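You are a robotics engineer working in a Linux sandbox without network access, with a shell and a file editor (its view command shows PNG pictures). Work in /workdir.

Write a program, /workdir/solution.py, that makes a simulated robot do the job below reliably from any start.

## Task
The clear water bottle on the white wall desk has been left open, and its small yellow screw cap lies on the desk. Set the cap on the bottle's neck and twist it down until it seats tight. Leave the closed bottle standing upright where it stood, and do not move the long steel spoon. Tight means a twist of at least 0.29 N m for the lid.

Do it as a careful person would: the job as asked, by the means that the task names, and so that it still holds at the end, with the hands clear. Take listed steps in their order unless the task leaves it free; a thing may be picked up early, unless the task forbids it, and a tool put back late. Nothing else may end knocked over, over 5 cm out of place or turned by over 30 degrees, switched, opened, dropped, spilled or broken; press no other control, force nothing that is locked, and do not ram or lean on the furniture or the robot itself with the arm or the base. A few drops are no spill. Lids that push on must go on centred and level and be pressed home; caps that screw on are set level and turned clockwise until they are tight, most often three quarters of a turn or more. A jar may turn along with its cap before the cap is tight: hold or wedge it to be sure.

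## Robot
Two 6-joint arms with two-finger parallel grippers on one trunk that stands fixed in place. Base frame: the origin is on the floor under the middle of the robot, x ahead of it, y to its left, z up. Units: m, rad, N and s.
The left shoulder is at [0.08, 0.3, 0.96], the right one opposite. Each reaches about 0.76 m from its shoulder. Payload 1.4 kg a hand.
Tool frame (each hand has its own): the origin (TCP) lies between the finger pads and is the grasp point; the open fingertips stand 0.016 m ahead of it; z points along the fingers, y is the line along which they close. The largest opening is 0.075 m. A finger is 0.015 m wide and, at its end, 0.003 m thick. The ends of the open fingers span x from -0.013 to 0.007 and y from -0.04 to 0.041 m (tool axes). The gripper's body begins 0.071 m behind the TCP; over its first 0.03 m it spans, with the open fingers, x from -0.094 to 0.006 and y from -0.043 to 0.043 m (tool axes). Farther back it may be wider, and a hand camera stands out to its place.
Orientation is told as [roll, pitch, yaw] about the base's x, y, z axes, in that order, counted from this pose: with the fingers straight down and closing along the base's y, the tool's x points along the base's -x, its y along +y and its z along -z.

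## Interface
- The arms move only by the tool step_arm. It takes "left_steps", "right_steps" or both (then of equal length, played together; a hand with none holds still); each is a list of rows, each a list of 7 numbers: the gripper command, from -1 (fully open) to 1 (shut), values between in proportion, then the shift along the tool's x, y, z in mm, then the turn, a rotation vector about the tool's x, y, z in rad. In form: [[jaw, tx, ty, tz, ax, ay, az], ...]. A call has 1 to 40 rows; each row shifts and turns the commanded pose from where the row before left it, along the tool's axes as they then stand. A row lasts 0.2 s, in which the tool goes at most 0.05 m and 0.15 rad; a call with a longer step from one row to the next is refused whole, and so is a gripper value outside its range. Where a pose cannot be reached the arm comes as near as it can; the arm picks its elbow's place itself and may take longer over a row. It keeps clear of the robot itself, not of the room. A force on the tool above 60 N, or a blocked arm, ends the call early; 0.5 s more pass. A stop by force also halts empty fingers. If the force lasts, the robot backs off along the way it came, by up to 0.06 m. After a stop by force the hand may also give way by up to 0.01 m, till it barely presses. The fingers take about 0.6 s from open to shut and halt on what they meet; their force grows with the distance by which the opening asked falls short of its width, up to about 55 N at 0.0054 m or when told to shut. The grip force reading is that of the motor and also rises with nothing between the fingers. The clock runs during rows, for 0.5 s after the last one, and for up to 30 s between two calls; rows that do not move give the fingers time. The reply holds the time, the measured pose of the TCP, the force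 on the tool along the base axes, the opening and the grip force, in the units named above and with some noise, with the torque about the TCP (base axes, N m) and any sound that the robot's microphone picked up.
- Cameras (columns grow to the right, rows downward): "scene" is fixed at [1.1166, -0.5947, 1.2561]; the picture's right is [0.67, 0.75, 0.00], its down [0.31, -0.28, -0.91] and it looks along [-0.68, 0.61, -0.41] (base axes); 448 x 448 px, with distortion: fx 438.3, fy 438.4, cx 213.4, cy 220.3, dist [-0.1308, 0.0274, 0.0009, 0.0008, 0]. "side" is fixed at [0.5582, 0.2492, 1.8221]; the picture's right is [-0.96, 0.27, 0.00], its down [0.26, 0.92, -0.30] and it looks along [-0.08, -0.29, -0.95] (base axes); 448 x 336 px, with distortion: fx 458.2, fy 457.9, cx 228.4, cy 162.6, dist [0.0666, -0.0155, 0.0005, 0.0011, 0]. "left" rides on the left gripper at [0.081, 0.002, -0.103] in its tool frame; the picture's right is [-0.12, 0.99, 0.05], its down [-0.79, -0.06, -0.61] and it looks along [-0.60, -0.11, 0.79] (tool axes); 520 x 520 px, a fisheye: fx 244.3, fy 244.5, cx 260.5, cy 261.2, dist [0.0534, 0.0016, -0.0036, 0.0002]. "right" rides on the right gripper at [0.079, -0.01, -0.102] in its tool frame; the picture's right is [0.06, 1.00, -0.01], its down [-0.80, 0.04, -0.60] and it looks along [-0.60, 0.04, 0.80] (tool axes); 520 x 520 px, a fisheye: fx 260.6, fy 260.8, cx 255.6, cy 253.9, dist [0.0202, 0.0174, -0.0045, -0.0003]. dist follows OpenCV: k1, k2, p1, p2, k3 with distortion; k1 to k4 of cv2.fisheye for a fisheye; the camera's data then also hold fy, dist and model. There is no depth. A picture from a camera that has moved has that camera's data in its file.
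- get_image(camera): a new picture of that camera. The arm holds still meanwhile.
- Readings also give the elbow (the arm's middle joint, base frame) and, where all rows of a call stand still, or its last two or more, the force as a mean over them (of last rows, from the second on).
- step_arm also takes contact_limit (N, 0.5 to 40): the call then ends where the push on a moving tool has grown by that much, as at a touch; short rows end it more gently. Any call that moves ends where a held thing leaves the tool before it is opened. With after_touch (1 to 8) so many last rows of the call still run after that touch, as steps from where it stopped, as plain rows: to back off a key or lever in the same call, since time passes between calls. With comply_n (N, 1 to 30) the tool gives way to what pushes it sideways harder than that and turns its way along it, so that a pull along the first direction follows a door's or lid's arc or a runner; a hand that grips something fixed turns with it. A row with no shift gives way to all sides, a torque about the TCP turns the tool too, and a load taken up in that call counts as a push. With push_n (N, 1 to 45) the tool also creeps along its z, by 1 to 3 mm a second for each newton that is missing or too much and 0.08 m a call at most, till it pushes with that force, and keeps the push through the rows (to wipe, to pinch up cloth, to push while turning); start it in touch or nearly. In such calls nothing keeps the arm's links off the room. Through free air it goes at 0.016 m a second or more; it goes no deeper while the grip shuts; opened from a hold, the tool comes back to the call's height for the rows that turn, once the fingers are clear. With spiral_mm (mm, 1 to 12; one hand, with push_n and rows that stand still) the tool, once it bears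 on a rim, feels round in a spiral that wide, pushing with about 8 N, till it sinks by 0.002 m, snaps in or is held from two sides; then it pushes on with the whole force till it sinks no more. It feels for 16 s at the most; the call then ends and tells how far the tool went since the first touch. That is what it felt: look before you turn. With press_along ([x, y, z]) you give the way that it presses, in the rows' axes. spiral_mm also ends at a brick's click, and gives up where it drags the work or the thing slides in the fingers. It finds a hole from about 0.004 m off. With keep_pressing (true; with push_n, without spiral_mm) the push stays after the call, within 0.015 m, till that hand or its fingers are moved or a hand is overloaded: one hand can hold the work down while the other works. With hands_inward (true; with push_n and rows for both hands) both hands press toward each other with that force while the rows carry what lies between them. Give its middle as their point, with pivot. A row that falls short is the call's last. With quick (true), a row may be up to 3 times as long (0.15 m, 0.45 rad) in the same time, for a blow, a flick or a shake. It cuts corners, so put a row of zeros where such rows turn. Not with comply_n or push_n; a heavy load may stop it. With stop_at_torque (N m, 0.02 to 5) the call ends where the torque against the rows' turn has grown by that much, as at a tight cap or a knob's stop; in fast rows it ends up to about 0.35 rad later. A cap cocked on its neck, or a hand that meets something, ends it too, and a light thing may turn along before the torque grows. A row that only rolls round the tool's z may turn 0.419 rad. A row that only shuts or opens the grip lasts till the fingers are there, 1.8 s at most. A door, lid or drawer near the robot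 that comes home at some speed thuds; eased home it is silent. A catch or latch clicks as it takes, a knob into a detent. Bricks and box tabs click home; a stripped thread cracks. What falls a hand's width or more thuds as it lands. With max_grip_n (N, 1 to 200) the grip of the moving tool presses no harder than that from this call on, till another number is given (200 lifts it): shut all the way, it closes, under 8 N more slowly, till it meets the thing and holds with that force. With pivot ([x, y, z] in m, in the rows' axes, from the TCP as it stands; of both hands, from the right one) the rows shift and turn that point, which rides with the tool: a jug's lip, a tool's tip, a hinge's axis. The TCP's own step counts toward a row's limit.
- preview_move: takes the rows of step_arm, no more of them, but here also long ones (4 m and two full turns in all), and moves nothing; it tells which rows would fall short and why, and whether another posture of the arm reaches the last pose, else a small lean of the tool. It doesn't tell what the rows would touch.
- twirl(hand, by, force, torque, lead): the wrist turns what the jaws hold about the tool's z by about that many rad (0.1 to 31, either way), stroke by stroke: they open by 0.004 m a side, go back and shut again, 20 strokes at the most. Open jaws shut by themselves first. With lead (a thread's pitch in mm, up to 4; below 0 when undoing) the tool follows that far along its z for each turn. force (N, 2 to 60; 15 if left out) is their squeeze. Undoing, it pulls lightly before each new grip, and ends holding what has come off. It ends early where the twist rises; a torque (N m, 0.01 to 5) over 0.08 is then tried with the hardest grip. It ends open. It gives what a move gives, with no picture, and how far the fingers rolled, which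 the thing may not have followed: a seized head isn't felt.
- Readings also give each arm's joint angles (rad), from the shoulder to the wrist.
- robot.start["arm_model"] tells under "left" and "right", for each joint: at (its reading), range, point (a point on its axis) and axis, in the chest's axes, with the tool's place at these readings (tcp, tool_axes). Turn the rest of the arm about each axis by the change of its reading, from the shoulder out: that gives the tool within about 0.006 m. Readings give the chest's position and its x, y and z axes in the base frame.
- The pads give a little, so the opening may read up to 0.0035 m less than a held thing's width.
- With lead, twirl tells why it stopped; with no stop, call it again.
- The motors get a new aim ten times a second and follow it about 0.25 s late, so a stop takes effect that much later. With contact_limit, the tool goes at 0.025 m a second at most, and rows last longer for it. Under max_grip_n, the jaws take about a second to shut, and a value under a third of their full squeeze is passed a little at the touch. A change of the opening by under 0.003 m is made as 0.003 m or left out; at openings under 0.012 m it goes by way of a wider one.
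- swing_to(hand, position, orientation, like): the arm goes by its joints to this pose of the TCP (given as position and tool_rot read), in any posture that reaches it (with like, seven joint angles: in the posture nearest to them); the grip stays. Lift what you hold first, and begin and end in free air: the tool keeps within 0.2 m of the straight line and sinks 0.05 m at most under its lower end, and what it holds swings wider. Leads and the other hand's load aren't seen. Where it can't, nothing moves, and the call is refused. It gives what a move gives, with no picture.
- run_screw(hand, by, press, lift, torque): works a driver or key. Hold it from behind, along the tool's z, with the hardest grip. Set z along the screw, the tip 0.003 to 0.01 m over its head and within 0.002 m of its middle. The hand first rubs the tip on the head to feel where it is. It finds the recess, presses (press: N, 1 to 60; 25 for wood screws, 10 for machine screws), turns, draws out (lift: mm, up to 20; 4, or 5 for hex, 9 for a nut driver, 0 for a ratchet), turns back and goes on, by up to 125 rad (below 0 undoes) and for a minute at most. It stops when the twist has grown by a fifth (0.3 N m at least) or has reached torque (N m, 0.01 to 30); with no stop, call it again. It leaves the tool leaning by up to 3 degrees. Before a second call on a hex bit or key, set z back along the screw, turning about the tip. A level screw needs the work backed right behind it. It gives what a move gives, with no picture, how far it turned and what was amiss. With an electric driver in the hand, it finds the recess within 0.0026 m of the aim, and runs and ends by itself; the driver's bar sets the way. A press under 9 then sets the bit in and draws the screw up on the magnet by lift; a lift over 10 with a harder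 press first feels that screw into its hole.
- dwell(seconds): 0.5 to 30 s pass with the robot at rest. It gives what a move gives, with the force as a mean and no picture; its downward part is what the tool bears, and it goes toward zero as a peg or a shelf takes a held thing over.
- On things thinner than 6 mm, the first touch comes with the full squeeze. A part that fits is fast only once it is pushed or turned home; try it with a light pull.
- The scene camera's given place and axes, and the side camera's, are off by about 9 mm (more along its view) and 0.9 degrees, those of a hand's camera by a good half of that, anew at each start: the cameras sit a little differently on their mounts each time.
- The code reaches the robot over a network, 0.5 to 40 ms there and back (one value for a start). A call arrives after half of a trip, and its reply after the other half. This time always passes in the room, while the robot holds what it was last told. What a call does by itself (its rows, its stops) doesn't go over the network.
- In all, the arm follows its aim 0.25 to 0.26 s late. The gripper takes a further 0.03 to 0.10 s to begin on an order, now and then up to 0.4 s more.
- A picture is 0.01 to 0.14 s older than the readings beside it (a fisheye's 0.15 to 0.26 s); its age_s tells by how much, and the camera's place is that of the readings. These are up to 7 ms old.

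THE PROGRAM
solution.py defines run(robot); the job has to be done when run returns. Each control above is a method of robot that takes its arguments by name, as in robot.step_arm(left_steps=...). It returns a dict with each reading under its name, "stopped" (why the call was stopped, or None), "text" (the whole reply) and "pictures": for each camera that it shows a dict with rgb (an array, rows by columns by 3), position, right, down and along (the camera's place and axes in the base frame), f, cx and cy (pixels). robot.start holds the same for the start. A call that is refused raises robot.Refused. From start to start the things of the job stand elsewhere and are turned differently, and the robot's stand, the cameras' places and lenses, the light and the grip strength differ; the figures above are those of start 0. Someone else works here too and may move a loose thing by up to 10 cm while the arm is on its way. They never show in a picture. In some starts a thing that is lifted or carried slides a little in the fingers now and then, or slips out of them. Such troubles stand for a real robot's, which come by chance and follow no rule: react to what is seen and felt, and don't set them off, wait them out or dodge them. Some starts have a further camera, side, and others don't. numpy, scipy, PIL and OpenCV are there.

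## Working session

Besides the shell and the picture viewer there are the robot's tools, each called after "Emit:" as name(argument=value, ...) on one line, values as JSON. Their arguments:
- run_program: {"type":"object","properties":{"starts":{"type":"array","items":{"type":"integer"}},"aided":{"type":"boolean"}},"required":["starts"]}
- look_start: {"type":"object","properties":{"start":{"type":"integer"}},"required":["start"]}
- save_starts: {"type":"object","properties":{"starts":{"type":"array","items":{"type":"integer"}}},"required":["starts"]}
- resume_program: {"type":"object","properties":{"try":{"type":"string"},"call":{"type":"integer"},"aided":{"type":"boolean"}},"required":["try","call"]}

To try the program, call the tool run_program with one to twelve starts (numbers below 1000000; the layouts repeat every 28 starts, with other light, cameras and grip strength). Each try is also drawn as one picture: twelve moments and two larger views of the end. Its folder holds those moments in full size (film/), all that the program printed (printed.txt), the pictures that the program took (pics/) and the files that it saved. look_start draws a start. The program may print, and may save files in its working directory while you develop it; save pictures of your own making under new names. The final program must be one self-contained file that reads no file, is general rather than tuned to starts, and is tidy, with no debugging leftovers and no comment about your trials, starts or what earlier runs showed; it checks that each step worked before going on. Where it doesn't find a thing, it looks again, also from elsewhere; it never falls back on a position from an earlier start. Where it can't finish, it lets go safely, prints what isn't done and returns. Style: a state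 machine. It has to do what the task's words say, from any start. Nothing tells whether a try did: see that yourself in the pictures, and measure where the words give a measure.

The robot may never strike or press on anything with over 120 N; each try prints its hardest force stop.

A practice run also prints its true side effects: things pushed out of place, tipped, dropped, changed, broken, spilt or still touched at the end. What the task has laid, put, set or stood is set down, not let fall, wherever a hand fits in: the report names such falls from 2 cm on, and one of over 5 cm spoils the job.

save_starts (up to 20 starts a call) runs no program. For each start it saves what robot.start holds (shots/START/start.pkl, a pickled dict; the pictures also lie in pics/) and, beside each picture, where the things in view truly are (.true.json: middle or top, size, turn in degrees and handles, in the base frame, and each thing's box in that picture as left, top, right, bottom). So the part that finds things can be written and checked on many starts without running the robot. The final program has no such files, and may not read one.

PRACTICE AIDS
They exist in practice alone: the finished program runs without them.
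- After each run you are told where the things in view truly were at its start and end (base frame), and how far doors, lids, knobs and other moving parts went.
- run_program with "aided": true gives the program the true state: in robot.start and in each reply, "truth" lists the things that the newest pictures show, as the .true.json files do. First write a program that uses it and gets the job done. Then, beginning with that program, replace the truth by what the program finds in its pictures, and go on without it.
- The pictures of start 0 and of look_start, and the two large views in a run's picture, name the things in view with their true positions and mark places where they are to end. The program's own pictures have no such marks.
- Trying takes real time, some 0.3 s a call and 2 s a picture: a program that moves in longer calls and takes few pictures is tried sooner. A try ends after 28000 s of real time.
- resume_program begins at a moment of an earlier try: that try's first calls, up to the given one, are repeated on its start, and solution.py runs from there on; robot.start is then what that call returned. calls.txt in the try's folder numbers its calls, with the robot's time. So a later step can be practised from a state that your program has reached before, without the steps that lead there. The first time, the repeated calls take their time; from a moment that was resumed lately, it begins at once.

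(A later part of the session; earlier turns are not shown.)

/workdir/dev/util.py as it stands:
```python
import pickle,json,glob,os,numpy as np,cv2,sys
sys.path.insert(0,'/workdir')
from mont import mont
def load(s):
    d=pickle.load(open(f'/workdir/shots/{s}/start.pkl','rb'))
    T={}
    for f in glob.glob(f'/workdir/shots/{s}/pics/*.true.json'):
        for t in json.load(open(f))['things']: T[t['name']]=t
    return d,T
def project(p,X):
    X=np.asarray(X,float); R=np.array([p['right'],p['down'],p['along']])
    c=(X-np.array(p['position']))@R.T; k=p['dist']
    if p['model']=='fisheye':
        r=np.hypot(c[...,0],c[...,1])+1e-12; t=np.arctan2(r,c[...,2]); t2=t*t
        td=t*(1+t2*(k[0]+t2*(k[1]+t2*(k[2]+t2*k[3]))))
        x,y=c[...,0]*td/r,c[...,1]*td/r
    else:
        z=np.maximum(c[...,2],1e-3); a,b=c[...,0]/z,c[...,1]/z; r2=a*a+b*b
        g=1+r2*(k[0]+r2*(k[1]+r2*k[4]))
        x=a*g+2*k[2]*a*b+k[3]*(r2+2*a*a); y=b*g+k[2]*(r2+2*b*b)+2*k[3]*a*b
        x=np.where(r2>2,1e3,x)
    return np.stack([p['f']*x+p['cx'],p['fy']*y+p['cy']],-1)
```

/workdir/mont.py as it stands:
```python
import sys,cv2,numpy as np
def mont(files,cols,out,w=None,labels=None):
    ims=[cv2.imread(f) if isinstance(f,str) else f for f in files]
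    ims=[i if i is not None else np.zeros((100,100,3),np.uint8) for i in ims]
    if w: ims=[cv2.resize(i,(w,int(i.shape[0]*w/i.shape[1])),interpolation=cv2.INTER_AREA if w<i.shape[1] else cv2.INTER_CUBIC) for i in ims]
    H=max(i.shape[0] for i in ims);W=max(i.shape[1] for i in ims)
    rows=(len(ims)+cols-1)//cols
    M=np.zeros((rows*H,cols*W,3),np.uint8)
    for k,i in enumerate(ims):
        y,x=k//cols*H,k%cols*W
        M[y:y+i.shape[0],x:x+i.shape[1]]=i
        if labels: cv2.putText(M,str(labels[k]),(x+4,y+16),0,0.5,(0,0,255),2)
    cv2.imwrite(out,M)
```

View /workdir/m1.png

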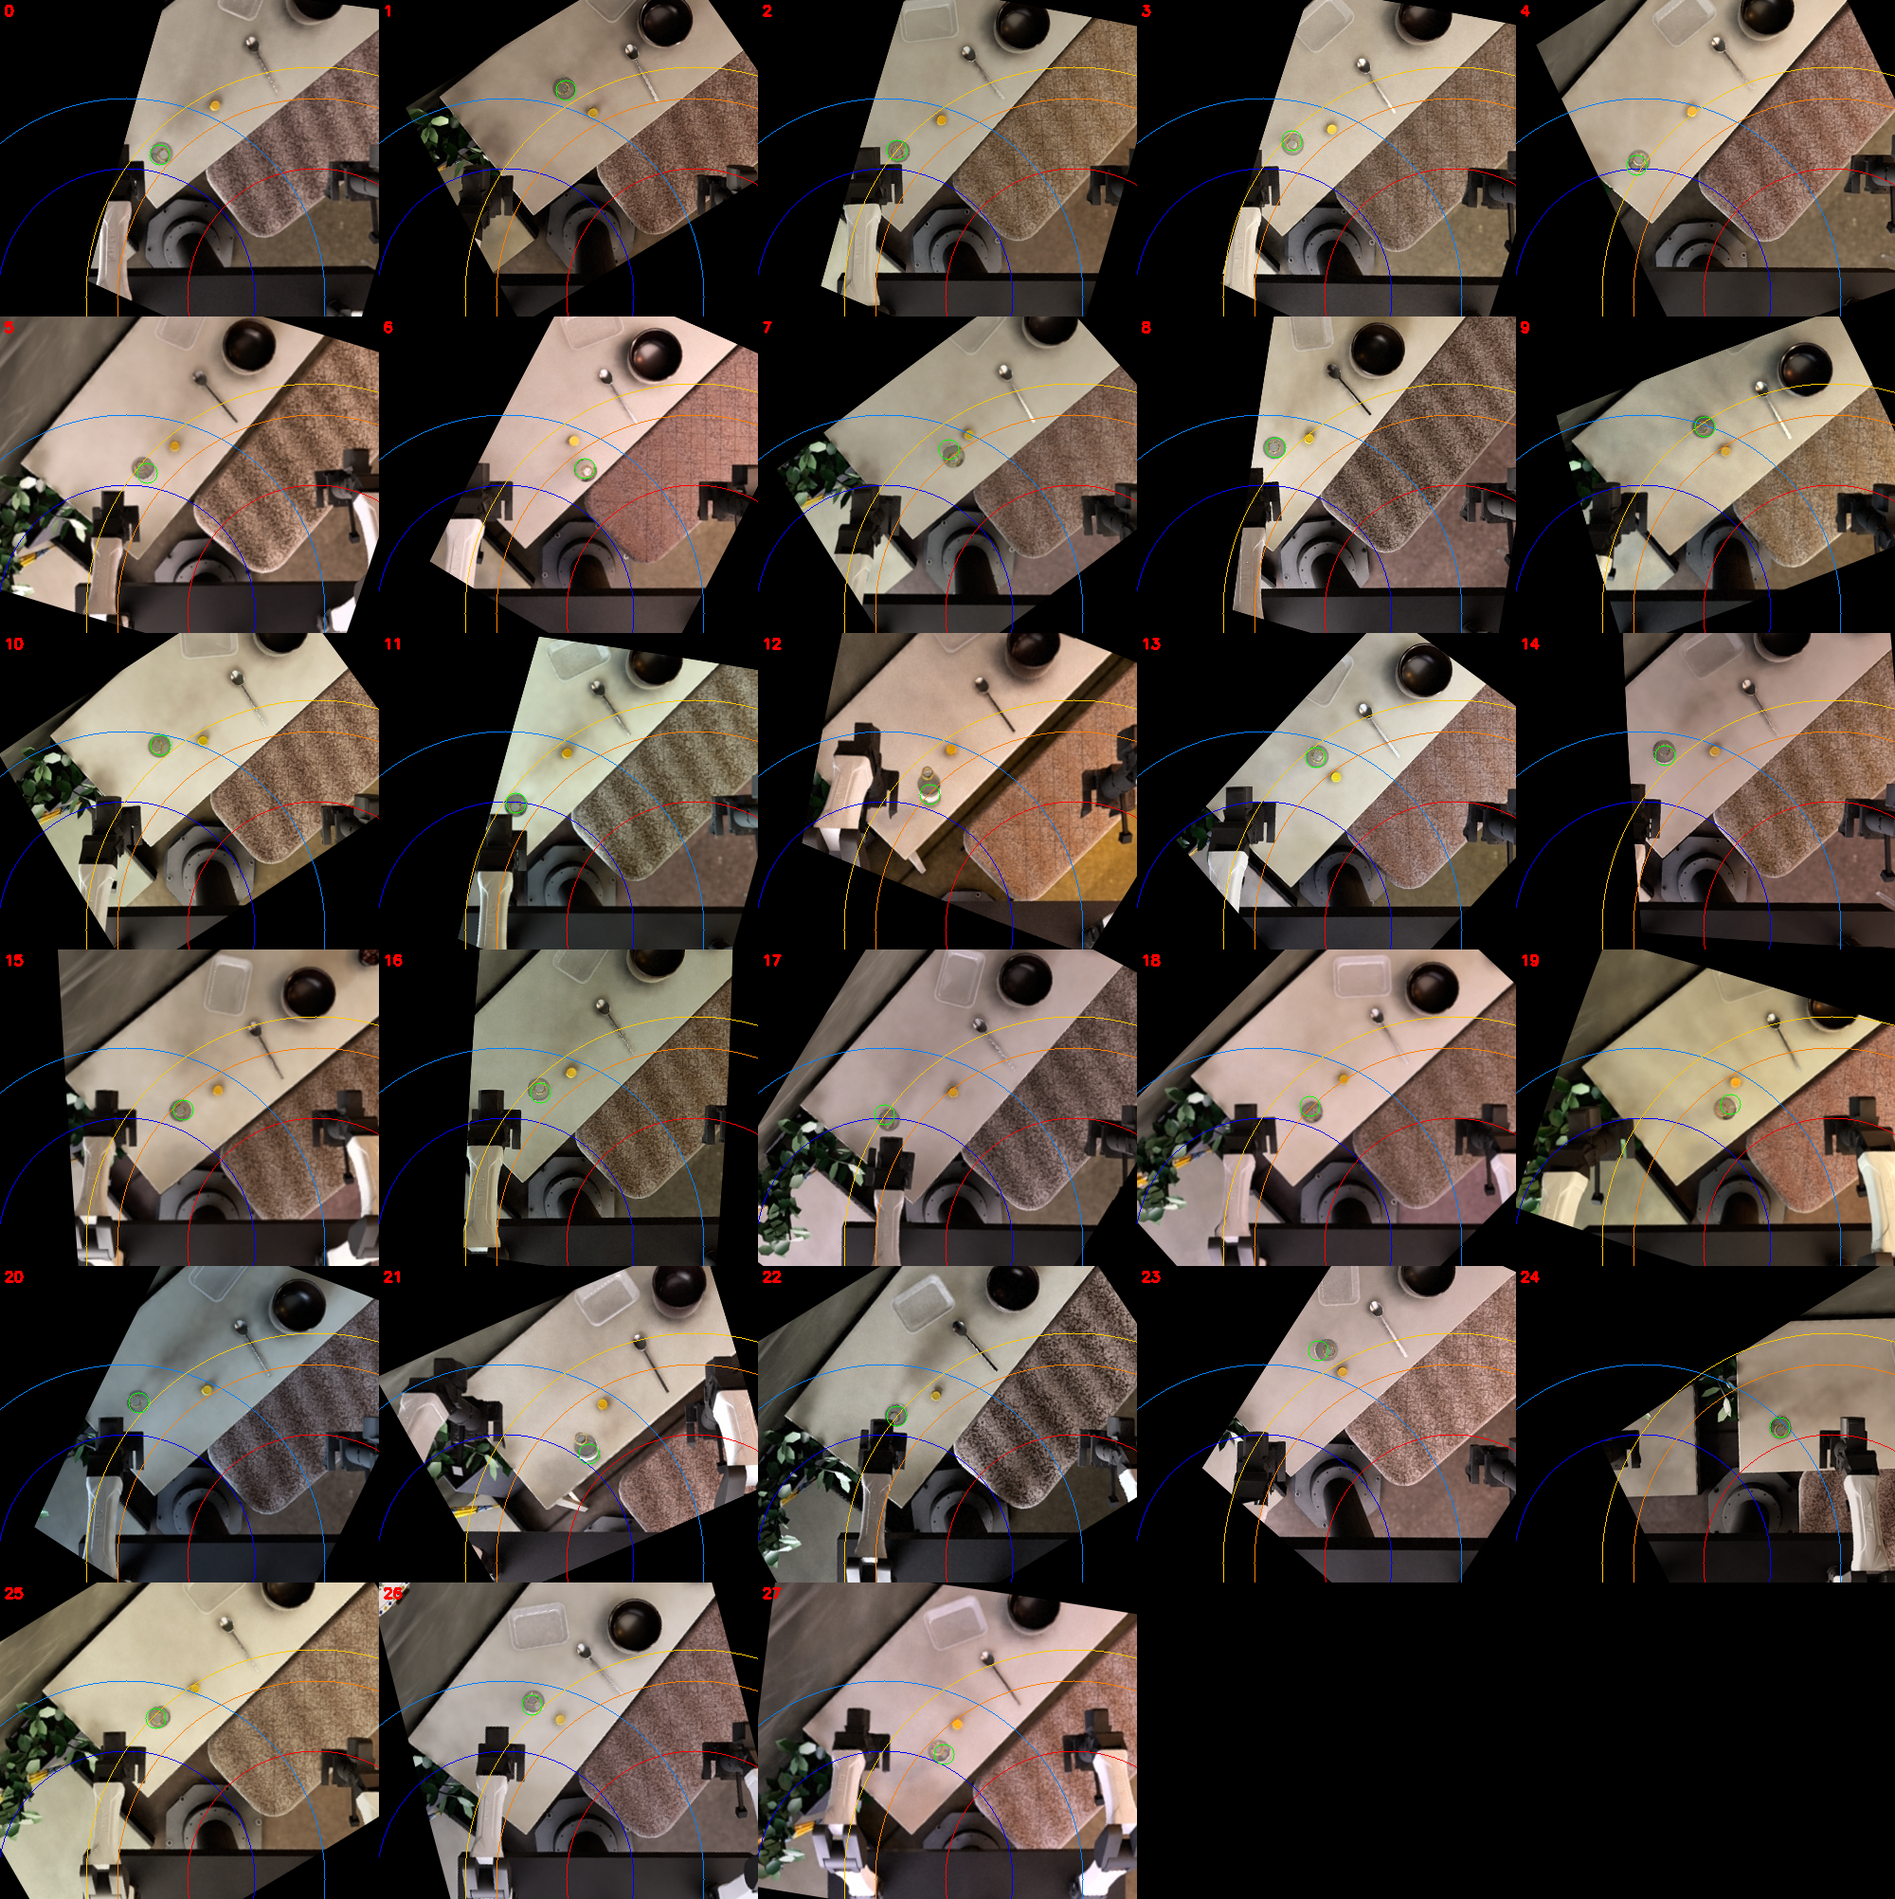

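```bash
cd /workdir
cat > dev/kin.py <<'E'
import numpy as np
from scipy.spatial.transform import Rotation

UP = np.array([0.0, 0.0, 1.0])
TOOL_DOWN = np.diag([-1.0, 1.0, -1.0])

def unit(v):
    v = np.asarray(v, float)
    return v / np.linalg.norm(v, axis=-1, keepdims=True)

def turn(v):
    return Rotation.from_rotvec(v).as_matrix()

def turn_of(m):
    return Rotation.from_matrix(m).as_rotvec()

def tool_axes(rpy):
    return Rotation.from_euler('xyz', rpy).as_matrix() @ TOOL_DOWN

def tool_rot(axes):
    return Rotation.from_matrix(axes @ TOOL_DOWN).as_euler('xyz')

def attitude(heading, lean):
    """Tool axes: fingers lean from straight down toward `heading`, closing level."""
    return turn([0, 0, heading]) @ turn([0, -lean, 0]) @ TOOL_DOWN

class Kin:
    J = [0, 1, 3, 4, 5, 6]
    def __init__(self, model, chest):
        self.at = np.array(model['at'])[self.J]
        self.range = np.array(model['range'])[self.J]
        self.point = np.array(model['point'])[self.J] + chest
        self.axis = unit(np.array(model['axis'])[self.J])
        self.tcp = np.array(model['tcp']) + chest
        self.axes = Rotation.from_matrix(np.array(model['tool_axes']).T).as_matrix()
    def fk(self, q):
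        R, t = np.eye(3), np.zeros(3)
        pts, axs = [], []
        for i in range(6):
            p, a = R @ self.point[i] + t, R @ self.axis[i]
            pts.append(p); axs.append(a)
            S = turn(a * (q[i] - self.at[i]))
            R, t = S @ R, S @ (t - p) + p
        return R @ self.tcp + t, R @ self.axes, np.array(pts), np.array(axs)
    def ik(self, pos, axes, q=None, n=60):
        q = self.at.copy() if q is None else np.array(q)
        for _ in range(n):
            p, R, pts, axs = self.fk(q)
            e = np.r_[pos - p, 0.2 * turn_of(axes @ R.T)]
            if np.linalg.norm(e) < 1e-5: break
            Jm = np.r_[np.cross(axs, p - pts).T, 0.2 * axs.T]
            dq = Jm.T @ np.linalg.solve(Jm @ Jm.T + 1e-4 * np.eye(6), e)
            dq *= min(1, 0.3 / np.abs(dq).max())
            q = np.clip(q + dq, self.range[:, 0], self.range[:, 1])
        return q, np.linalg.norm(e)
E
cat > dev/t1.py <<'E'
from util import *; from kin import *
d,T=load(0)
K=Kin(d['arm_model']['left'],np.array(d['chest position']))
print(K.fk(K.at)[1].round(3), tool_axes(d['left_tool_rot']).round(3))
def rmax(z,head,lean):
    q=None;last=None
    for r in np.arange(0.3,0.8,0.005):
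        q,e=K.ik(np.array([0.06+r,0.3,z]),attitude(head,lean),q)
        if e<1e-3: last=r
        elif last: break
    return last and round(last,3)
for z in (0.96,0.75):
  for lean in (-6,0,6,10,20,30,40,45,60):
    print(z,lean,[rmax(z,np.radians(h),np.radians(lean)) for h in (0,30,45,60,90,110)])
E
cd dev; python3 t1.py
```

```text
[[-1.    -0.     0.007]
 [-0.     1.     0.007]
 [-0.007  0.007 -1.   ]] [[-1.    -0.     0.007]
 [ 0.     1.     0.007]
 [-0.007  0.007 -1.   ]]
0.96 -6 [np.float64(0.36), np.float64(0.37), np.float64(0.385), np.float64(0.405), np.float64(0.445), np.float64(0.48)]
0.96 0 [np.float64(0.405), np.float64(0.41), np.float64(0.415), np.float64(0.425), np.float64(0.445), np.float64(0.46)]
0.96 6 [np.float64(0.445), np.float64(0.445), np.float64(0.445), np.float64(0.445), np.float64(0.445), np.float64(0.445)]
0.96 10 [np.float64(0.465), np.float64(0.465), np.float64(0.465), np.float64(0.46), np.float64(0.445), np.float64(0.43)]
0.96 20 [np.float64(0.515), np.float64(0.51), np.float64(0.5), np.float64(0.49), np.float64(0.44), np.float64(0.39)]
0.96 30 [np.float64(0.565), np.float64(0.55), np.float64(0.535), np.float64(0.515), np.float64(0.43), None]
0.96 40 [np.float64(0.61), np.float64(0.59), np.float64(0.57), np.float64(0.54), np.float64(0.405), None]
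0.96 45 [np.float64(0.635), np.float64(0.615), np.float64(0.585), np.float64(0.55), np.float64(0.385), None]
0.96 60 [np.float64(0.695), np.float64(0.67), np.float64(0.64), np.float64(0.585), None, None]
0.75 -6 [np.float64(0.465), np.float64(0.475), np.float64(0.485), np.float64(0.495), np.float64(0.53), np.float64(0.555)]
0.75 0 [np.float64(0.49), np.float64(0.495), np.float64(0.5), np.float64(0.51), np.float64(0.535), np.float64(0.55)]
0.75 6 [np.float64(0.515), np.float64(0.52), np.float64(0.52), np.float64(0.525), np.float64(0.535), np.float64(0.54)]
0.75 10 [np.float64(0.53), np.float64(0.535), np.float64(0.535), np.float64(0.535), np.float64(0.535), np.float64(0.535)]
0.75 20 [np.float64(0.575), np.float64(0.57), np.float64(0.565), np.float64(0.555), np.float64(0.535), np.float64(0.52)]
0.75 30 [np.float64(0.615), np.float64(0.605), np.float64(0.59), np.float64(0.575), np.float64(0.53), np.float64(0.495)]
0.75 40 [np.float64(0.655), np.float64(0.64), np.float64(0.62), np.float64(0.59), np.float64(0.52), None]
0.75 45 [np.float64(0.675), np.float64(0.655), np.float64(0.63), np.float64(0.6), np.float64(0.515), None]
0.75 60 [np.float64(0.72), np.float64(0.695), np.float64(0.665), np.float64(0.625), np.float64(0.485), None]
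```

```bash
cd /workdir; cat > dev/exp_base.py <<'E'

import pickle
LOG=[]
class Rig:
    def __init__(s, robot):
        s.r=robot; s.last=robot.start
        s.cmd={h:s.pose(h) for h in ('left','right')}
        s.jaw={'left':-1,'right':-1}
        s.kin={h:Kin(robot.start['arm_model'][h],np.array(robot.start['chest position'])) for h in ('left','right')}
    def pose(s,h): return np.array(s.last[h+'_position']),tool_axes(s.last[h+'_tool_rot'])
    def note(s,tag,h,rep):
        s.last=rep
        p,R=s.pose(h); cp,cR=s.cmd[h]
        LOG.append((tag,h,rep,(cp.copy(),cR.copy())))
        print(f"{tag:10s} {h[0]} t={rep['time_s']:.1f} p={p.round(4)} err_mm={((p-cp)*1e3).round(1)} err_deg={np.degrees(turn_of(R@cR.T)).round(1)} F={rep[h+'_contact_force']} M={rep[h+'_moment']} w={rep[h+'_width']} g={rep[h+'_grip_force']} stop={rep['stopped']} pics={list(rep.get('pictures') or [])}")
        return rep
    def go(s,h,pos=None,axes=None,tag='go',step=0.02,ang=0.08,still=1,**kw):
        p,R=s.cmd[h]; pos=p if pos is None else np.array(pos,float); axes=R if axes is None else axes
        w=turn_of(R.T@axes); n=int(max(1,np.ceil(max(np.linalg.norm(pos-p)/step,np.linalg.norm(w)/ang))))
        rows=[[s.jaw[h],*((R@turn(w*i/n)).T@(pos-p)/n*1e3),*(w/n)] for i in range(n)]+[[s.jaw[h],0,0,0,0,0,0]]*still
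        rows=[[float(x) for x in r] for r in rows]
        for i in range(0,len(rows),40):
            rep=s.r.step_arm(**{h+'_steps':rows[i:i+40]},**kw)
        s.cmd[h]=(pos,axes)
        return s.note(tag,h,rep)
    def look(s,c,tag='look'):
        rep=s.r.get_image(camera=c)
        LOG.append((tag,c,rep,None)); return rep
    def save(s):
        pickle.dump((s.r.start,LOG),open('log.pkl','wb'))
E
cat > dev/e1.py <<'E'
def run(robot):
    g=Rig(robot); T={t['name']:t for t in robot.start['truth']}
    print(robot.start['truth'])
    B=np.array(T['water bottle']['centre']); C=np.array(T['lid']['centre'])
    h='left'
    try:
        p,R=g.cmd[h]
        rep=g.go(h,p+[-0.03,0,0.12],tag='up'); print(rep['text']); print(rep.keys())
        g.go(h,tag='still')
        g.go(h,tag='still')
        for i in range(5): g.go(h,g.cmd[h][0]+[0.002,0,0],tag='+2x')
        for i in range(5): g.go(h,g.cmd[h][0]+[-0.002,0,0],tag='-2x')
        for i in range(4): g.go(h,g.cmd[h][0]+[0,0.002,0],tag='+2y')
        for i in range(4): g.go(h,g.cmd[h][0]+[0,-0.002,0],tag='-2y')
        for i in range(4): g.go(h,g.cmd[h][0]+[0,0,0.002],tag='+2z')
        for i in range(4): g.go(h,g.cmd[h][0]+[0,0,-0.002],tag='-2z')
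        rep=g.look(h); print(rep['text']); print(rep.keys())
        top=B+[0,0,0.1065]
        hd=np.arctan2(B[1]-0.3,B[0]-0.06); u=np.array([np.cos(hd),np.sin(hd),0])
        for lean,back,up in ((0,0.08,0.05),(15,0.0,0.08),(15,0,0.03),(40,0.03,0.03),(40,0.06,-0.0)):
            g.go(h,top-u*back+UP*up,attitude(hd,np.radians(lean)),tag=f'b{lean}'); g.look(h)
        g.look('scene'); g.look('side')
        h='right'
        hd=np.arctan2(B[1]+0.3,B[0]-0.06); u=np.array([np.cos(hd),np.sin(hd),0])
        g.go(h,g.cmd[h][0]+[0,0,0.05],tag='r up')
        for lean,back,up in ((30,0.22,0.08),(65,0.16,0.03),(65,0.07,0.02)):
            g.go(h,B-u*back+UP*up,attitude(hd,np.radians(lean)),tag=f'b{lean}'); g.look(h)
        g.look('scene'); g.look('side')
    finally:
        g.save()
E
cat dev/kin.py dev/exp_base.py dev/e1.py > solution.py
```

```text
(no output)
```

Emit:
run_program(starts=[0], aided=true)

```text
start 0: the program ran to its end; ended at 46 s after 51 calls; force stops 0; side effects: none; picture: runs/003_start0/film.png
truly, at the start (base frame, m): water bottle middle [0.511, 0.193, 0.843], turned 108.0 degrees; long spoon middle [0.779, -0.141, 0.739], turned 29.0 degrees; lid middle [0.656, 0.016, 0.743], turned -51.0 degrees
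truly, at the end (base frame, m): water bottle middle [0.511, 0.193, 0.843], turned 108.0 degrees; long spoon middle [0.779, -0.141, 0.739], turned 29.0 degrees; lid middle [0.656, 0.016, 0.743], turned -51.0 degrees
-0.1] F=[-0.8, 0.9, -2.2] M=[0.02, -0.05, -0.03] w=0.075 g=0.0 stop=None pics=[]
+2z        l t=24.7 p=[0.367  0.3045 1.0112] err_mm=[-1.7  1.1 -3.5] err_deg=[ 0.   0.7 -0.1] F=[-0.7, 0.8, -2.5] M=[0.02, -0.04, -0.04] w=0.075 g=0.0 stop=None pics=[]
-2z        l t=25.6 p=[0.3675 0.3047 1.0113] err_mm=[-1.2  1.3 -1.4] err_deg=[ 0.   0.5 -0.1] F=[-0.4, 1.5, -1.8] M=[0.02, -0.02, -0.02] w=0.075 g=0.0 stop=None pics=[]
-2z        l t=26.6 p=[0.3686 0.3046 1.0102] err_mm=[-0.1  1.2 -0.5] err_deg=[-0.1  0.3 -0.1] F=[3.8, 0.3, 2.0] M=[-0.02, 0.02, -0.03] w=0.075 g=0.1 stop=None pics=[]
-2z        l t=27.5 p=[0.3691 0.3045 1.0086] err_mm=[ 0.4  1.1 -0.1] err_deg=[-0.1  0.2 -0.1] F=[3.1, 0.3, 1.8] M=[0.05, 0.01, -0.03] w=0.075 g=0.0 stop=None pics=[]
-2z        l t=28.5 p=[0.3692 0.3046 1.005 ] err_mm=[ 0.5  1.2 -1.7] err_deg=[-0.1  0.4 -0.1] F=[4.4, 0.0, 0.6] M=[0.01, 0.06, -0.04] w=0.075 g=0.0 stop=None pics=[]
taken
dict_keys(['stopped', 'text', 'taken', 'truth', 'pictures'])
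b0         l t=30.1 p=[0.4213 0.2354 0.999 ] err_mm=[-11.9  23.9  -0.5] err_deg=[-0.5 -2.4  3.7] F=[1.7, 0.1, 1.1] M=[0.01, -0.13, 0.06] w=0.075 g=0.1 stop=None pics=[]
b15        l t=31.8 p=[0.5099 0.2211 1.0349] err_mm=[-1.1 28.1  5.4] err_deg=[-1.  -4.7  3.7] F=[-6.7, 2.5, -5.7] M=[-0.12, -0.48, 0.04] w=0.075 g=0.1 stop=None pics=[]
b15        l t=33.2 p=[0.4944 0.2211 0.9757] err_mm=[-16.6  28.1  -3.8] err_deg=[0.2 0.2 3.5] F=[7.1, -1.5, 1.9] M=[-0.05, -0.01, 0.0] w=0.075 g=0.0 stop=None pics=[]
b40        l t=35.2 p=[0.466  0.2268 0.9778] err_mm=[-15.8  26.9  -1.7] err_deg=[ 0.2 -0.1  3.6] F=[4.6, 0.0, 0.6] M=[0.04, 0.08, 0.0] w=0.075 g=0.1 stop=None pics=[]
b40        l t=36.6 p=[0.4367 0.2306 0.9461] err_mm=[-15.9  23.7  -3.4] err_deg=[ 0.1 -0.1  3.4] F=[5.8, -0.7, 1.3] M=[0.02, 0.05, -0.03] w=0.075 g=0.1 stop=None pics=[]
r up       r t=38.0 p=[ 0.3957 -0.2997  0.9297] err_mm=[-2.2  0.1 -5.8] err_deg=[ 0.   0.9 -0. ] F=[-0.2, -0.4, -1.7] M=[0.0, -0.05, 0.02] w=0.075 g=0.1 stop=None pics=[]
b30        r t=42.2 p=[0.359  0.0286 0.924 ] err_mm=[-3.5 -2.1  1. ] err_deg=[ 0.1  0.5 -0.4] F=[-2.7, -3.9, -2.2] M=[0.02, 0.06, -0.04] w=0.075 g=0.2 stop=None pics=[]
b65        r t=44.5 p=[0.4039 0.0766 0.8811] err_mm=[0.9 1.7 8.1] err_deg=[ 0.6 -0.4 -0.2] F=[-0.5, 0.5, 1.4] M=[-0.05, 0.05, -0.03] w=0.075 g=0.0 stop=None pics=[]
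b65        r t=46.3 p=[0.4637 0.1416 0.8666] err_mm=[-0.1  0.2  3.6] err_deg=[ 0.7 -0.5 -0.1] F=[-3.2, -4.1, 1.0] M=[0.03, -0.04, 0.01] w=0.075 g=0.1 stop=None pics=[]
```

```bash
cd /workdir; ls runs/003_start0 runs/003_start0/pics; cut -c1-200 runs/003_start0/printed.txt | head -60; head -5 runs/003_start0/calls.txt | cut -c1-300
```

```text
runs/003_start0:
calls.txt
film
film.png
log.pkl
pics
printed.txt
solution.py

runs/003_start0/pics:
000_left.json
000_left.png
000_right.json
000_right.png
000_scene.json
000_scene.png
000_side.json
000_side.png
035_left.json
035_left.png
037_left.json
037_left.png
039_left.json
039_left.png
041_left.json
041_left.png
044_left.json
044_left.png
046_left.json
046_left.png
047_scene.json
047_scene.png
048_side.json
048_side.png
052_right.json
052_right.png
054_right.json
054_right.png
056_right.json
056_right.png
057_scene.json
057_scene.png
058_side.json
058_side.png
[{'name': 'water bottle', 'centre': [0.511, 0.193, 0.843], 'size': [0.064, 0.064, 0.213], 'yaw': 108.0, 'tilt': 0, 'foot_top_z': [0.737, 0.95]}, {'name': 'long spoon', 'centre': [0.779, -0.141, 0.739]
up         l t=2.2 p=[0.3684 0.3039 1.0015] err_mm=[-0.3  0.5 -5.2] err_deg=[-0.   0.9  0. ] F=[0.6, 0.2, -1.8] M=[-0.01, -0.02, -0.01] w=0.075 g=0.0 stop=None pics=[]
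time_s: 2.2
left_position: [0.3684, 0.3039, 1.0015]
left_tool_rot: [0.007, 0.009, 0.0]
left_contact_force: [0.6, 0.2, -1.8]
left_moment: [-0.01, -0.02, -0.01]
left_width: 0.075
left_grip_force: 0.0
left_joint angles: [-0.007, 0.325, 0.0, 1.361, 1.464, 1.578, -0.007]
left_elbow: [0.164, 0.3009, 1.21]
right_position: [0.3979, -0.2996, 0.8855]
right_tool_rot: [-0.006, -0.007, 0.01]
right_contact_force: [0.0, -0.4, -0.3]
right_moment: [-0.02, 0.01, 0.0]
right_width: 0.075
right_grip_force: 0.1
right_joint angles: [0.005, 0.463, 0.0, 1.63, 1.042, 1.576, -0.005]
right_elbow: [0.198, -0.2991, 1.196]
left joints allow a turn about the tool's z of: [2.094, -2.094]
chest position: [-0.0001, 0.0, 0.9598]
chest axes: [[1.0, 0.0, 0.0], [0.0, 1.0, 0.0], [0.0, 0.0, 1.0]]
dict_keys(['stopped', 'text', 'time_s', 'left_position', 'left_tool_rot', 'left_contact_force', 'left_moment', 'left_width', 'left_grip_force', 'left_joint angles', 'left_elbow', 'right_position', 'ri
still      l t=3.1 p=[0.3684 0.3039 1.0015] err_mm=[-0.3  0.5 -5.2] err_deg=[-0.   0.9  0. ] F=[-0.2, -0.2, -2.0] M=[-0.01, -0.07, -0.02] w=0.075 g=0.0 stop=None pics=[]
still      l t=4.0 p=[0.3684 0.3039 1.0015] err_mm=[-0.3  0.5 -5.2] err_deg=[-0.   0.9  0. ] F=[0.1, -0.2, -1.4] M=[0.04, -0.02, 0.02] w=0.075 g=0.0 stop=None pics=[]
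+2x        l t=5.0 p=[0.3711 0.304  1.0045] err_mm=[ 0.4  0.6 -2.2] err_deg=[-0.   0.2  0.1] F=[-1.7, -0.5, -1.0] M=[0.0, -0.03, -0.02] w=0.075 g=0.0 stop=None pics=[]
+2x        l t=5.9 p=[0.3725 0.3036 1.0059] err_mm=[-0.2  0.2 -0.8] err_deg=[-0.  -0.2 -0. ] F=[-2.7, 0.2, -1.8] M=[-0.03, -0.06, -0.03] w=0.075 g=0.0 stop=None pics=[]
+2x        l t=6.8 p=[0.3738 0.3035 1.008 ] err_mm=[-0.9  0.1  1.3] err_deg=[-0.  -0.4  0. ] F=[-3.5, 0.9, -1.9] M=[-0.02, -0.02, 0.02] w=0.075 g=0.1 stop=None pics=[]
+2x        l t=7.8 p=[0.3755 0.3031 1.0076] err_mm=[-1.2 -0.3  0.9] err_deg=[-0.  -0.3 -0.1] F=[-4.2, 0.5, -3.1] M=[-0.02, -0.02, -0.03] w=0.075 g=0.1 stop=None pics=[]
+2x        l t=8.7 p=[0.3774 0.3037 1.0084] err_mm=[-1.3  0.3  1.7] err_deg=[-0.  -0.3 -0. ] F=[-4.8, 1.1, -2.8] M=[0.01, -0.03, 0.01] w=0.075 g=0.0 stop=None pics=[]
-2x        l t=9.7 p=[0.3776 0.3035 1.0086] err_mm=[0.9 0.1 1.9] err_deg=[-0.  -0.4  0. ] F=[0.1, 0.7, -0.2] M=[0.02, 0.0, -0.02] w=0.075 g=0.0 stop=None pics=[]
-2x        l t=10.6 p=[0.3761 0.3035 1.007 ] err_mm=[1.4 0.1 0.3] err_deg=[0. 0. 0.] F=[2.7, 0.8, 1.6] M=[0.01, -0.01, 0.0] w=0.075 g=0.1 stop=None pics=[]
-2x        l t=11.6 p=[0.3726 0.3036 1.0046] err_mm=[-0.1  0.2 -2.1] err_deg=[-0.   0.7  0. ] F=[4.7, 0.4, 1.4] M=[0.0, 0.02, 0.01] w=0.075 g=0.0 stop=None pics=[]
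-2x        l t=12.5 p=[0.3707 0.3041 1.0043] err_mm=[-0.   0.7 -2.4] err_deg=[-0.   0.6  0.1] F=[4.2, 0.6, 2.2] M=[0.02, 0.04, 0.04] w=0.075 g=0.1 stop=None pics=[]
-2x        l t=13.4 p=[0.3687 0.3037 1.0055] err_mm=[ 0.   0.3 -1.2] err_deg=[-0.   0.6  0.1] F=[4.7, 0.8, 1.7] M=[-0.03, 0.04, 0.01] w=0.075 g=0.0 stop=None pics=[]
+2y        l t=14.4 p=[0.3687 0.3048 1.0054] err_mm=[ 0.  -0.6 -1.3] err_deg=[-0.   0.6  0.1] F=[4.9, -0.9, 1.8] M=[0.0, 0.05, 0.05] w=0.075 g=0.1 stop=None pics=[]
+2y        l t=15.3 p=[0.3685 0.3062 1.0052] err_mm=[-0.2 -1.2 -1.5] err_deg=[-0.   0.6  0.1] F=[3.3, -0.2, 1.7] M=[0.01, -0.01, 0.08] w=0.075 g=0.0 stop=None pics=[]
+2y        l t=16.2 p=[0.3687 0.3079 1.0053] err_mm=[ 0.  -1.5 -1.4] err_deg=[-0.   0.6  0.1] F=[2.9, -0.3, 0.7] M=[0.0, -0.01, 0.02] w=0.075 g=0.1 stop=None pics=[]
+2y        l t=17.2 p=[0.3685 0.3106 1.0055] err_mm=[-0.2 -0.8 -1.2] err_deg=[-0.   0.6  0.1] F=[2.4, -1.4, 1.7] M=[0.0, -0.02, 0.04] w=0.075 g=0.0 stop=None pics=[]
-2y        l t=18.1 p=[0.3684 0.31   1.0055] err_mm=[-0.3  0.6 -1.2] err_deg=[-0.   0.5  0. ] F=[4.5, 0.5, 2.7] M=[-0.01, 0.04, 0.0] w=0.075 g=0.0 stop=None pics=[]
-2y        l t=19.1 p=[0.3683 0.3087 1.0054] err_mm=[-0.4  1.3 -1.3] err_deg=[-0.   0.6  0. ] F=[3.0, 1.4, 1.1] M=[0.01, 0.04, -0.04] w=0.075 g=0.0 stop=None pics=[]
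-2y        l t=20.0 p=[0.3685 0.3075 1.0044] err_mm=[-0.2  2.1 -2.3] err_deg=[-0.   0.6  0. ] F=[5.7, 1.3, 2.5] M=[-0.02, 0.03, -0.07] w=0.075 g=0.1 stop=None pics=[]
-2y        l t=21.0 p=[0.3682 0.3053 1.0042] err_mm=[-0.5  1.9 -2.5] err_deg=[ 0.   0.6 -0.1] F=[1.1, 0.5, 0.0] M=[0.05, 0.03, -0.05] w=0.075 g=0.1 stop=None pics=[]
+2z        l t=21.9 p=[0.3678 0.3052 1.0044] err_mm=[-0.9  1.8 -4.3] err_deg=[ 0.   0.8 -0.1] F=[0.2, 1.2, -1.6] M=[0.0, 0.0, 0.0] w=0.075 g=0.1 stop=None pics=[]
+2z        l t=22.8 p=[0.3679 0.3048 1.0065] err_mm=[-0.8  1.4 -4.2] err_deg=[ 0.   0.7 -0.1] F=[-0.3, 0.2, -2.1] M=[0.01, -0.04, -0.04] w=0.075 g=0.1 stop=None pics=[]
+2z        l t=23.8 p=[0.3672 0.3048 1.0085] err_mm=[-1.5  1.4 -4.2] err_deg=[ 0.   0.7 -0.1] F=[-0.8, 0.9, -2.2] M=[0.02, -0.05, -0.03] w=0.075 g=0.0 stop=None pics=[]
+2z        l t=24.7 p=[0.367  0.3045 1.0112] err_mm=[-1.7  1.1 -3.5] err_deg=[ 0.   0.7 -0.1] F=[-0.7, 0.8, -2.5] M=[0.02, -0.04, -0.04] w=0.075 g=0.0 stop=None pics=[]
-2z        l t=25.6 p=[0.3675 0.3047 1.0113] err_mm=[-1.2  1.3 -1.4] err_deg=[ 0.   0.5 -0.1] F=[-0.4, 1.5, -1.8] M=[0.02, -0.02, -0.02] w=0.075 g=0.0 stop=None pics=[]
-2z        l t=26.6 p=[0.3686 0.3046 1.0102] err_mm=[-0.1  1.2 -0.5] err_deg=[-0.1  0.3 -0.1] F=[3.8, 0.3, 2.0] M=[-0.02, 0.02, -0.03] w=0.075 g=0.1 stop=None pics=[]
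-2z        l t=27.5 p=[0.3691 0.3045 1.0086] err_mm=[ 0.4  1.1 -0.1] err_deg=[-0.1  0.2 -0.1] F=[3.1, 0.3, 1.8] M=[0.05, 0.01, -0.03] w=0.075 g=0.0 stop=None pics=[]
-2z        l t=28.5 p=[0.3692 0.3046 1.005 ] err_mm=[ 0.5  1.2 -1.7] err_deg=[-0.1  0.4 -0.1] F=[4.4, 0.0, 0.6] M=[0.01, 0.06, -0.04] w=0.075 g=0.0 stop=None pics=[]
taken
dict_keys(['stopped', 'text', 'taken', 'truth', 'pictures'])
b0         l t=30.1 p=[0.4213 0.2354 0.999 ] err_mm=[-11.9  23.9  -0.5] err_deg=[-0.5 -2.4  3.7] F=[1.7, 0.1, 1.1] M=[0.01, -0.13, 0.06] w=0.075 g=0.1 stop=None pics=[]
b15        l t=31.8 p=[0.5099 0.2211 1.0349] err_mm=[-1.1 28.1  5.4] err_deg=[-1.  -4.7  3.7] F=[-6.7, 2.5, -5.7] M=[-0.12, -0.48, 0.04] w=0.075 g=0.1 stop=None pics=[]
b15        l t=33.2 p=[0.4944 0.2211 0.9757] err_mm=[-16.6  28.1  -3.8] err_deg=[0.2 0.2 3.5] F=[7.1, -1.5, 1.9] M=[-0.05, -0.01, 0.0] w=0.075 g=0.0 stop=None pics=[]
b40        l t=35.2 p=[0.466  0.2268 0.9778] err_mm=[-15.8  26.9  -1.7] err_deg=[ 0.2 -0.1  3.6] F=[4.6, 0.0, 0.6] M=[0.04, 0.08, 0.0] w=0.075 g=0.1 stop=None pics=[]
b40        l t=36.6 p=[0.4367 0.2306 0.9461] err_mm=[-15.9  23.7  -3.4] err_deg=[ 0.1 -0.1  3.4] F=[5.8, -0.7, 1.3] M=[0.02, 0.05, -0.03] w=0.075 g=0.1 stop=None pics=[]
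r up       r t=38.0 p=[ 0.3957 -0.2997  0.9297] err_mm=[-2.2  0.1 -5.8] err_deg=[ 0.   0.9 -0. ] F=[-0.2, -0.4, -1.7] M=[0.0, -0.05, 0.02] w=0.075 g=0.1 stop=None pics=[]
b30        r t=42.2 p=[0.359  0.0286 0.924 ] err_mm=[-3.5 -2.1  1. ] err_deg=[ 0.1  0.5 -0.4] F=[-2.7, -3.9, -2.2] M=[0.02, 0.06, -0.04] w=0.075 g=0.2 stop=None pics=[]
1 2.2 s step_arm
2 3.1 s step_arm
3 4.0 s step_arm
4 5.0 s step_arm
5 5.9 s step_arm
```

```bash
cd /workdir; python3 -c "
import pickle
s,L=pickle.load(open('runs/003_start0/log.pkl','rb'))
for tag,h,rep,c in L:
    if tag in('b0','b15') and h=='left': print([l for l in rep['text'].split('\n') if not l.startswith(('right','chest'))])
from mont import mont
P='runs/003_start0/pics/'
mont([P+x+'.png' for x in ['037_left','039_left','041_left','044_left','046_left','052_right','054_right','056_right','057_scene']],3,'m1.png')
"
```

```text
['time_s: 30.1', 'left_position: [0.4213, 0.2354, 0.999]', 'left_tool_rot: [0.0, -0.042, -0.169]', 'left_contact_force: [1.7, 0.1, 1.1]', 'left_moment: [0.01, -0.13, 0.06]', 'left_width: 0.075', 'left_grip_force: 0.1', 'left_joint angles: [0.176, 0.534, 0.0, 1.061, 1.503, 1.573, 0.009]', 'left_elbow: [0.2119, 0.2731, 1.187]', 'left hand out of reach, approached as far as the arm can: row 5 (row 5: joint 4 at its end (1 is at the shoulder); short by 0.01 m and 0.017 rad)', "left joints allow a turn about the tool's z of: [2.094, -2.094]"]
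['time_s: 31.8', 'left_position: [0.5099, 0.2211, 1.0349]', 'left_tool_rot: [0.0, -0.346, -0.169]', 'left_contact_force: [-6.7, 2.5, -5.7]', 'left_moment: [-0.12, -0.48, 0.04]', 'left_width: 0.075', 'left_grip_force: 0.1', 'left_joint angles: [0.175, 0.716, 0.0, 0.614, 1.466, 1.574, 0.005]', 'left_elbow: [0.2501, 0.266, 1.1588]', "left joints allow a turn about the tool's z of: [2.094, -2.094]"]
['time_s: 33.2', 'left_position: [0.4944, 0.2211, 0.9757]', 'left_tool_rot: [0.002, -0.257, -0.173]', 'left_contact_force: [7.1, -1.5, 1.9]', 'left_moment: [-0.05, -0.01, 0.0]', 'left_width: 0.075', 'left_grip_force: 0.0', 'left_joint angles: [0.18, 0.628, 0.0, 1.0, 1.257, 1.574, 0.007]', 'left_elbow: [0.2317, 0.269, 1.1739]', "left joints allow a turn about the tool's z of: [2.094, -2.094]"]
```

View /workdir/m1.png

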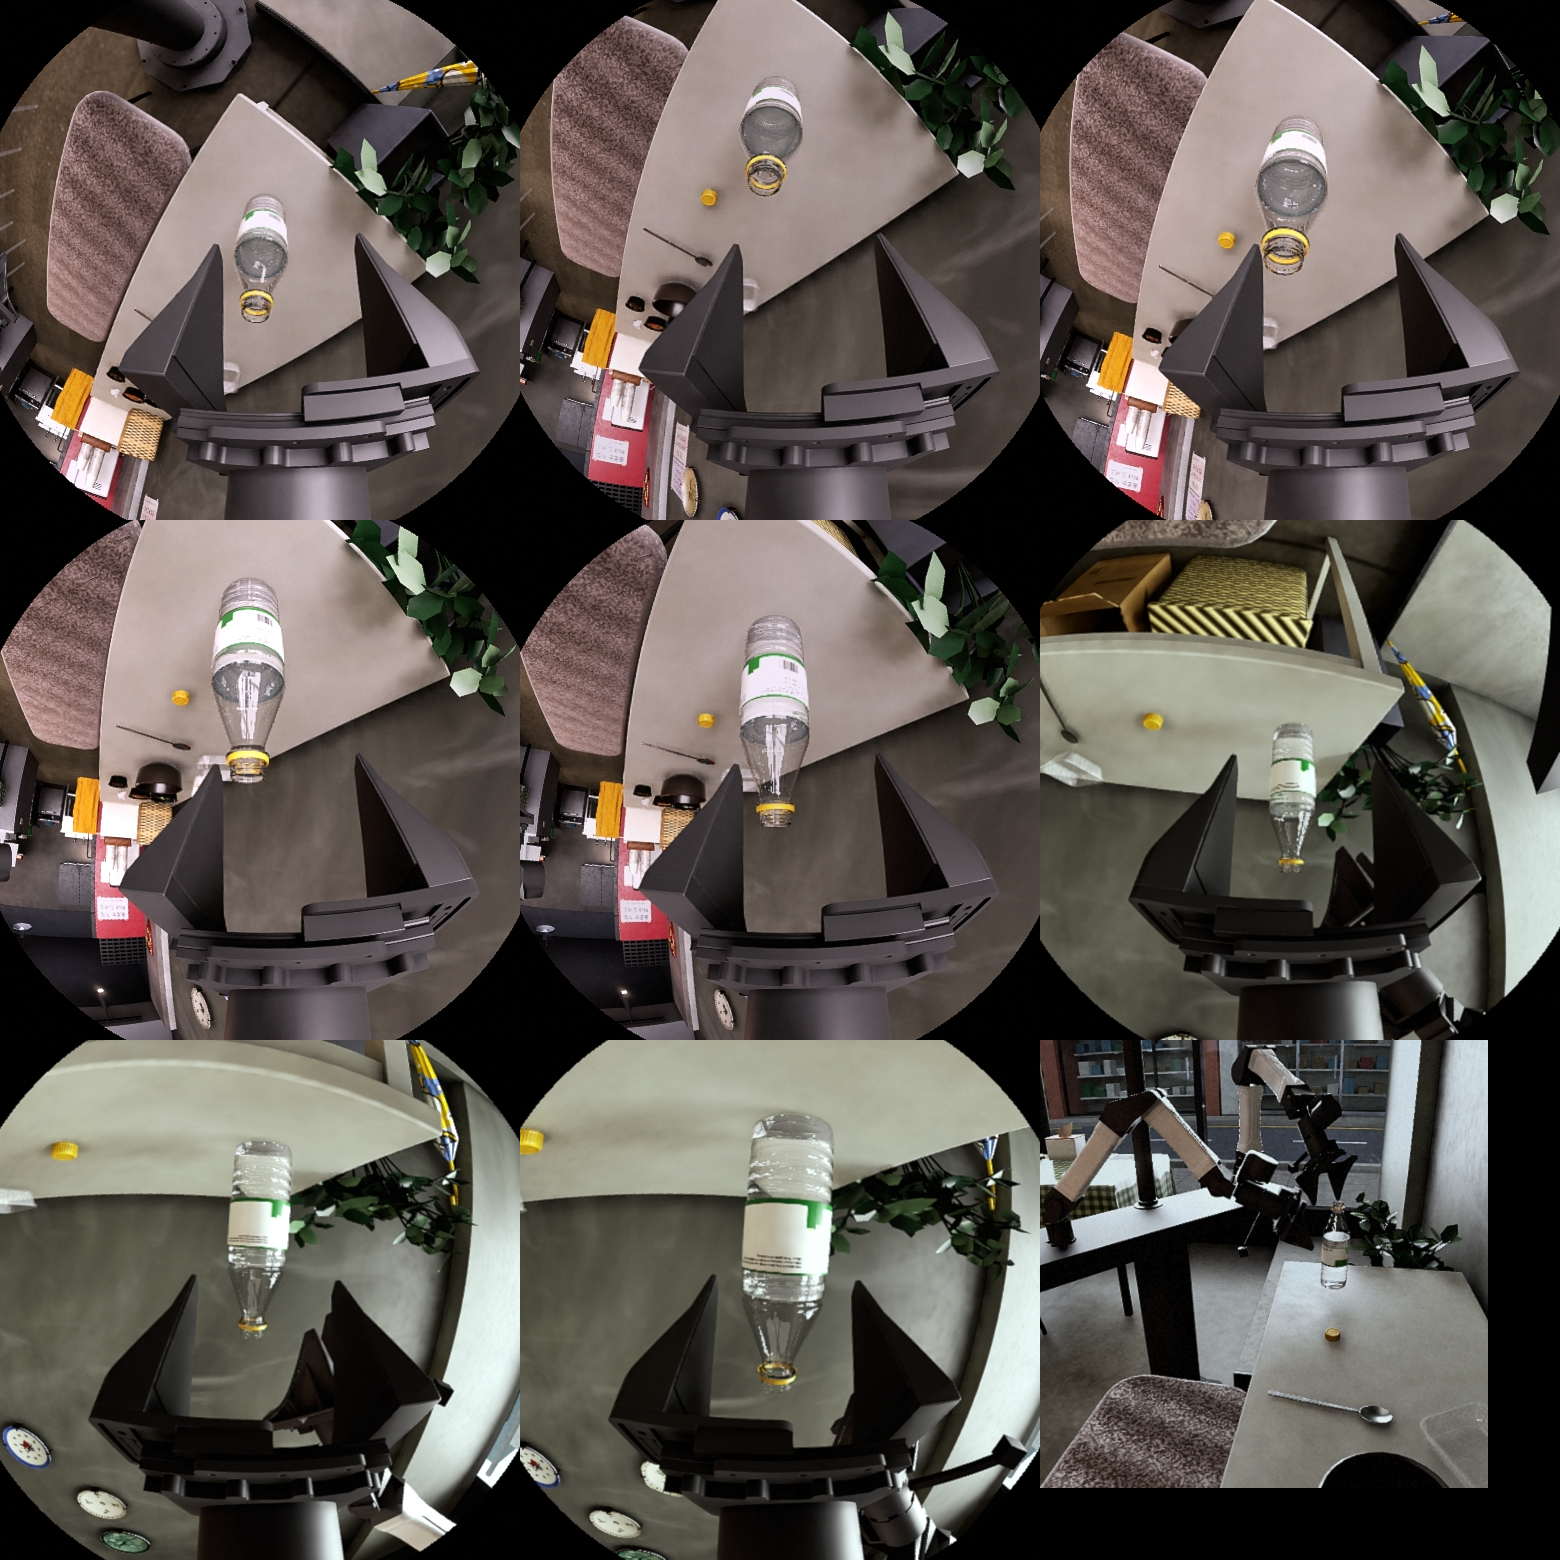

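```bash
cd /workdir/dev; cat > t2.py <<'E'
from util import *
s,L=pickle.load(open('../runs/003_start0/log.pkl','rb'))
B=np.array([0.511,0.193,0.737]);C=np.array([0.656,0.016,0.737])
def circ(c,r): 
    a=np.linspace(0,2*np.pi,60); return c+r*np.stack([np.cos(a),np.sin(a),0*a],-1)
ims=[]
for tag,h,rep,c in L:
    if tag=='look' and h in('left','right'):
        p=rep['pictures'][h]; k=3
        im=cv2.resize(p['rgb'][...,::-1],None,fx=k,fy=k,interpolation=cv2.INTER_CUBIC)
        for c_,r in ((B,0.032),(B+[0,0,0.213],0.013),(C+[0,0,0.013],0.016)):
            cv2.polylines(im,[((project(p,circ(c_,r))+0.5)*k).astype(np.int32)],True,(0,0,255),1)
        m=((project(p,B+[0,0,0.12])+0.5)*k).astype(int)
        im=cv2.copyMakeBorder(im,500,500,500,500,0)
        ims.append(im[m[1]+60:m[1]+940,m[0]+200:m[0]+700][::-1,::-1])
mont([ims[i] for i in (1,2,3,4,5,6,7,8)],4,'../m1.png')
E
python3 t2.py
```

```text
(no output)
```

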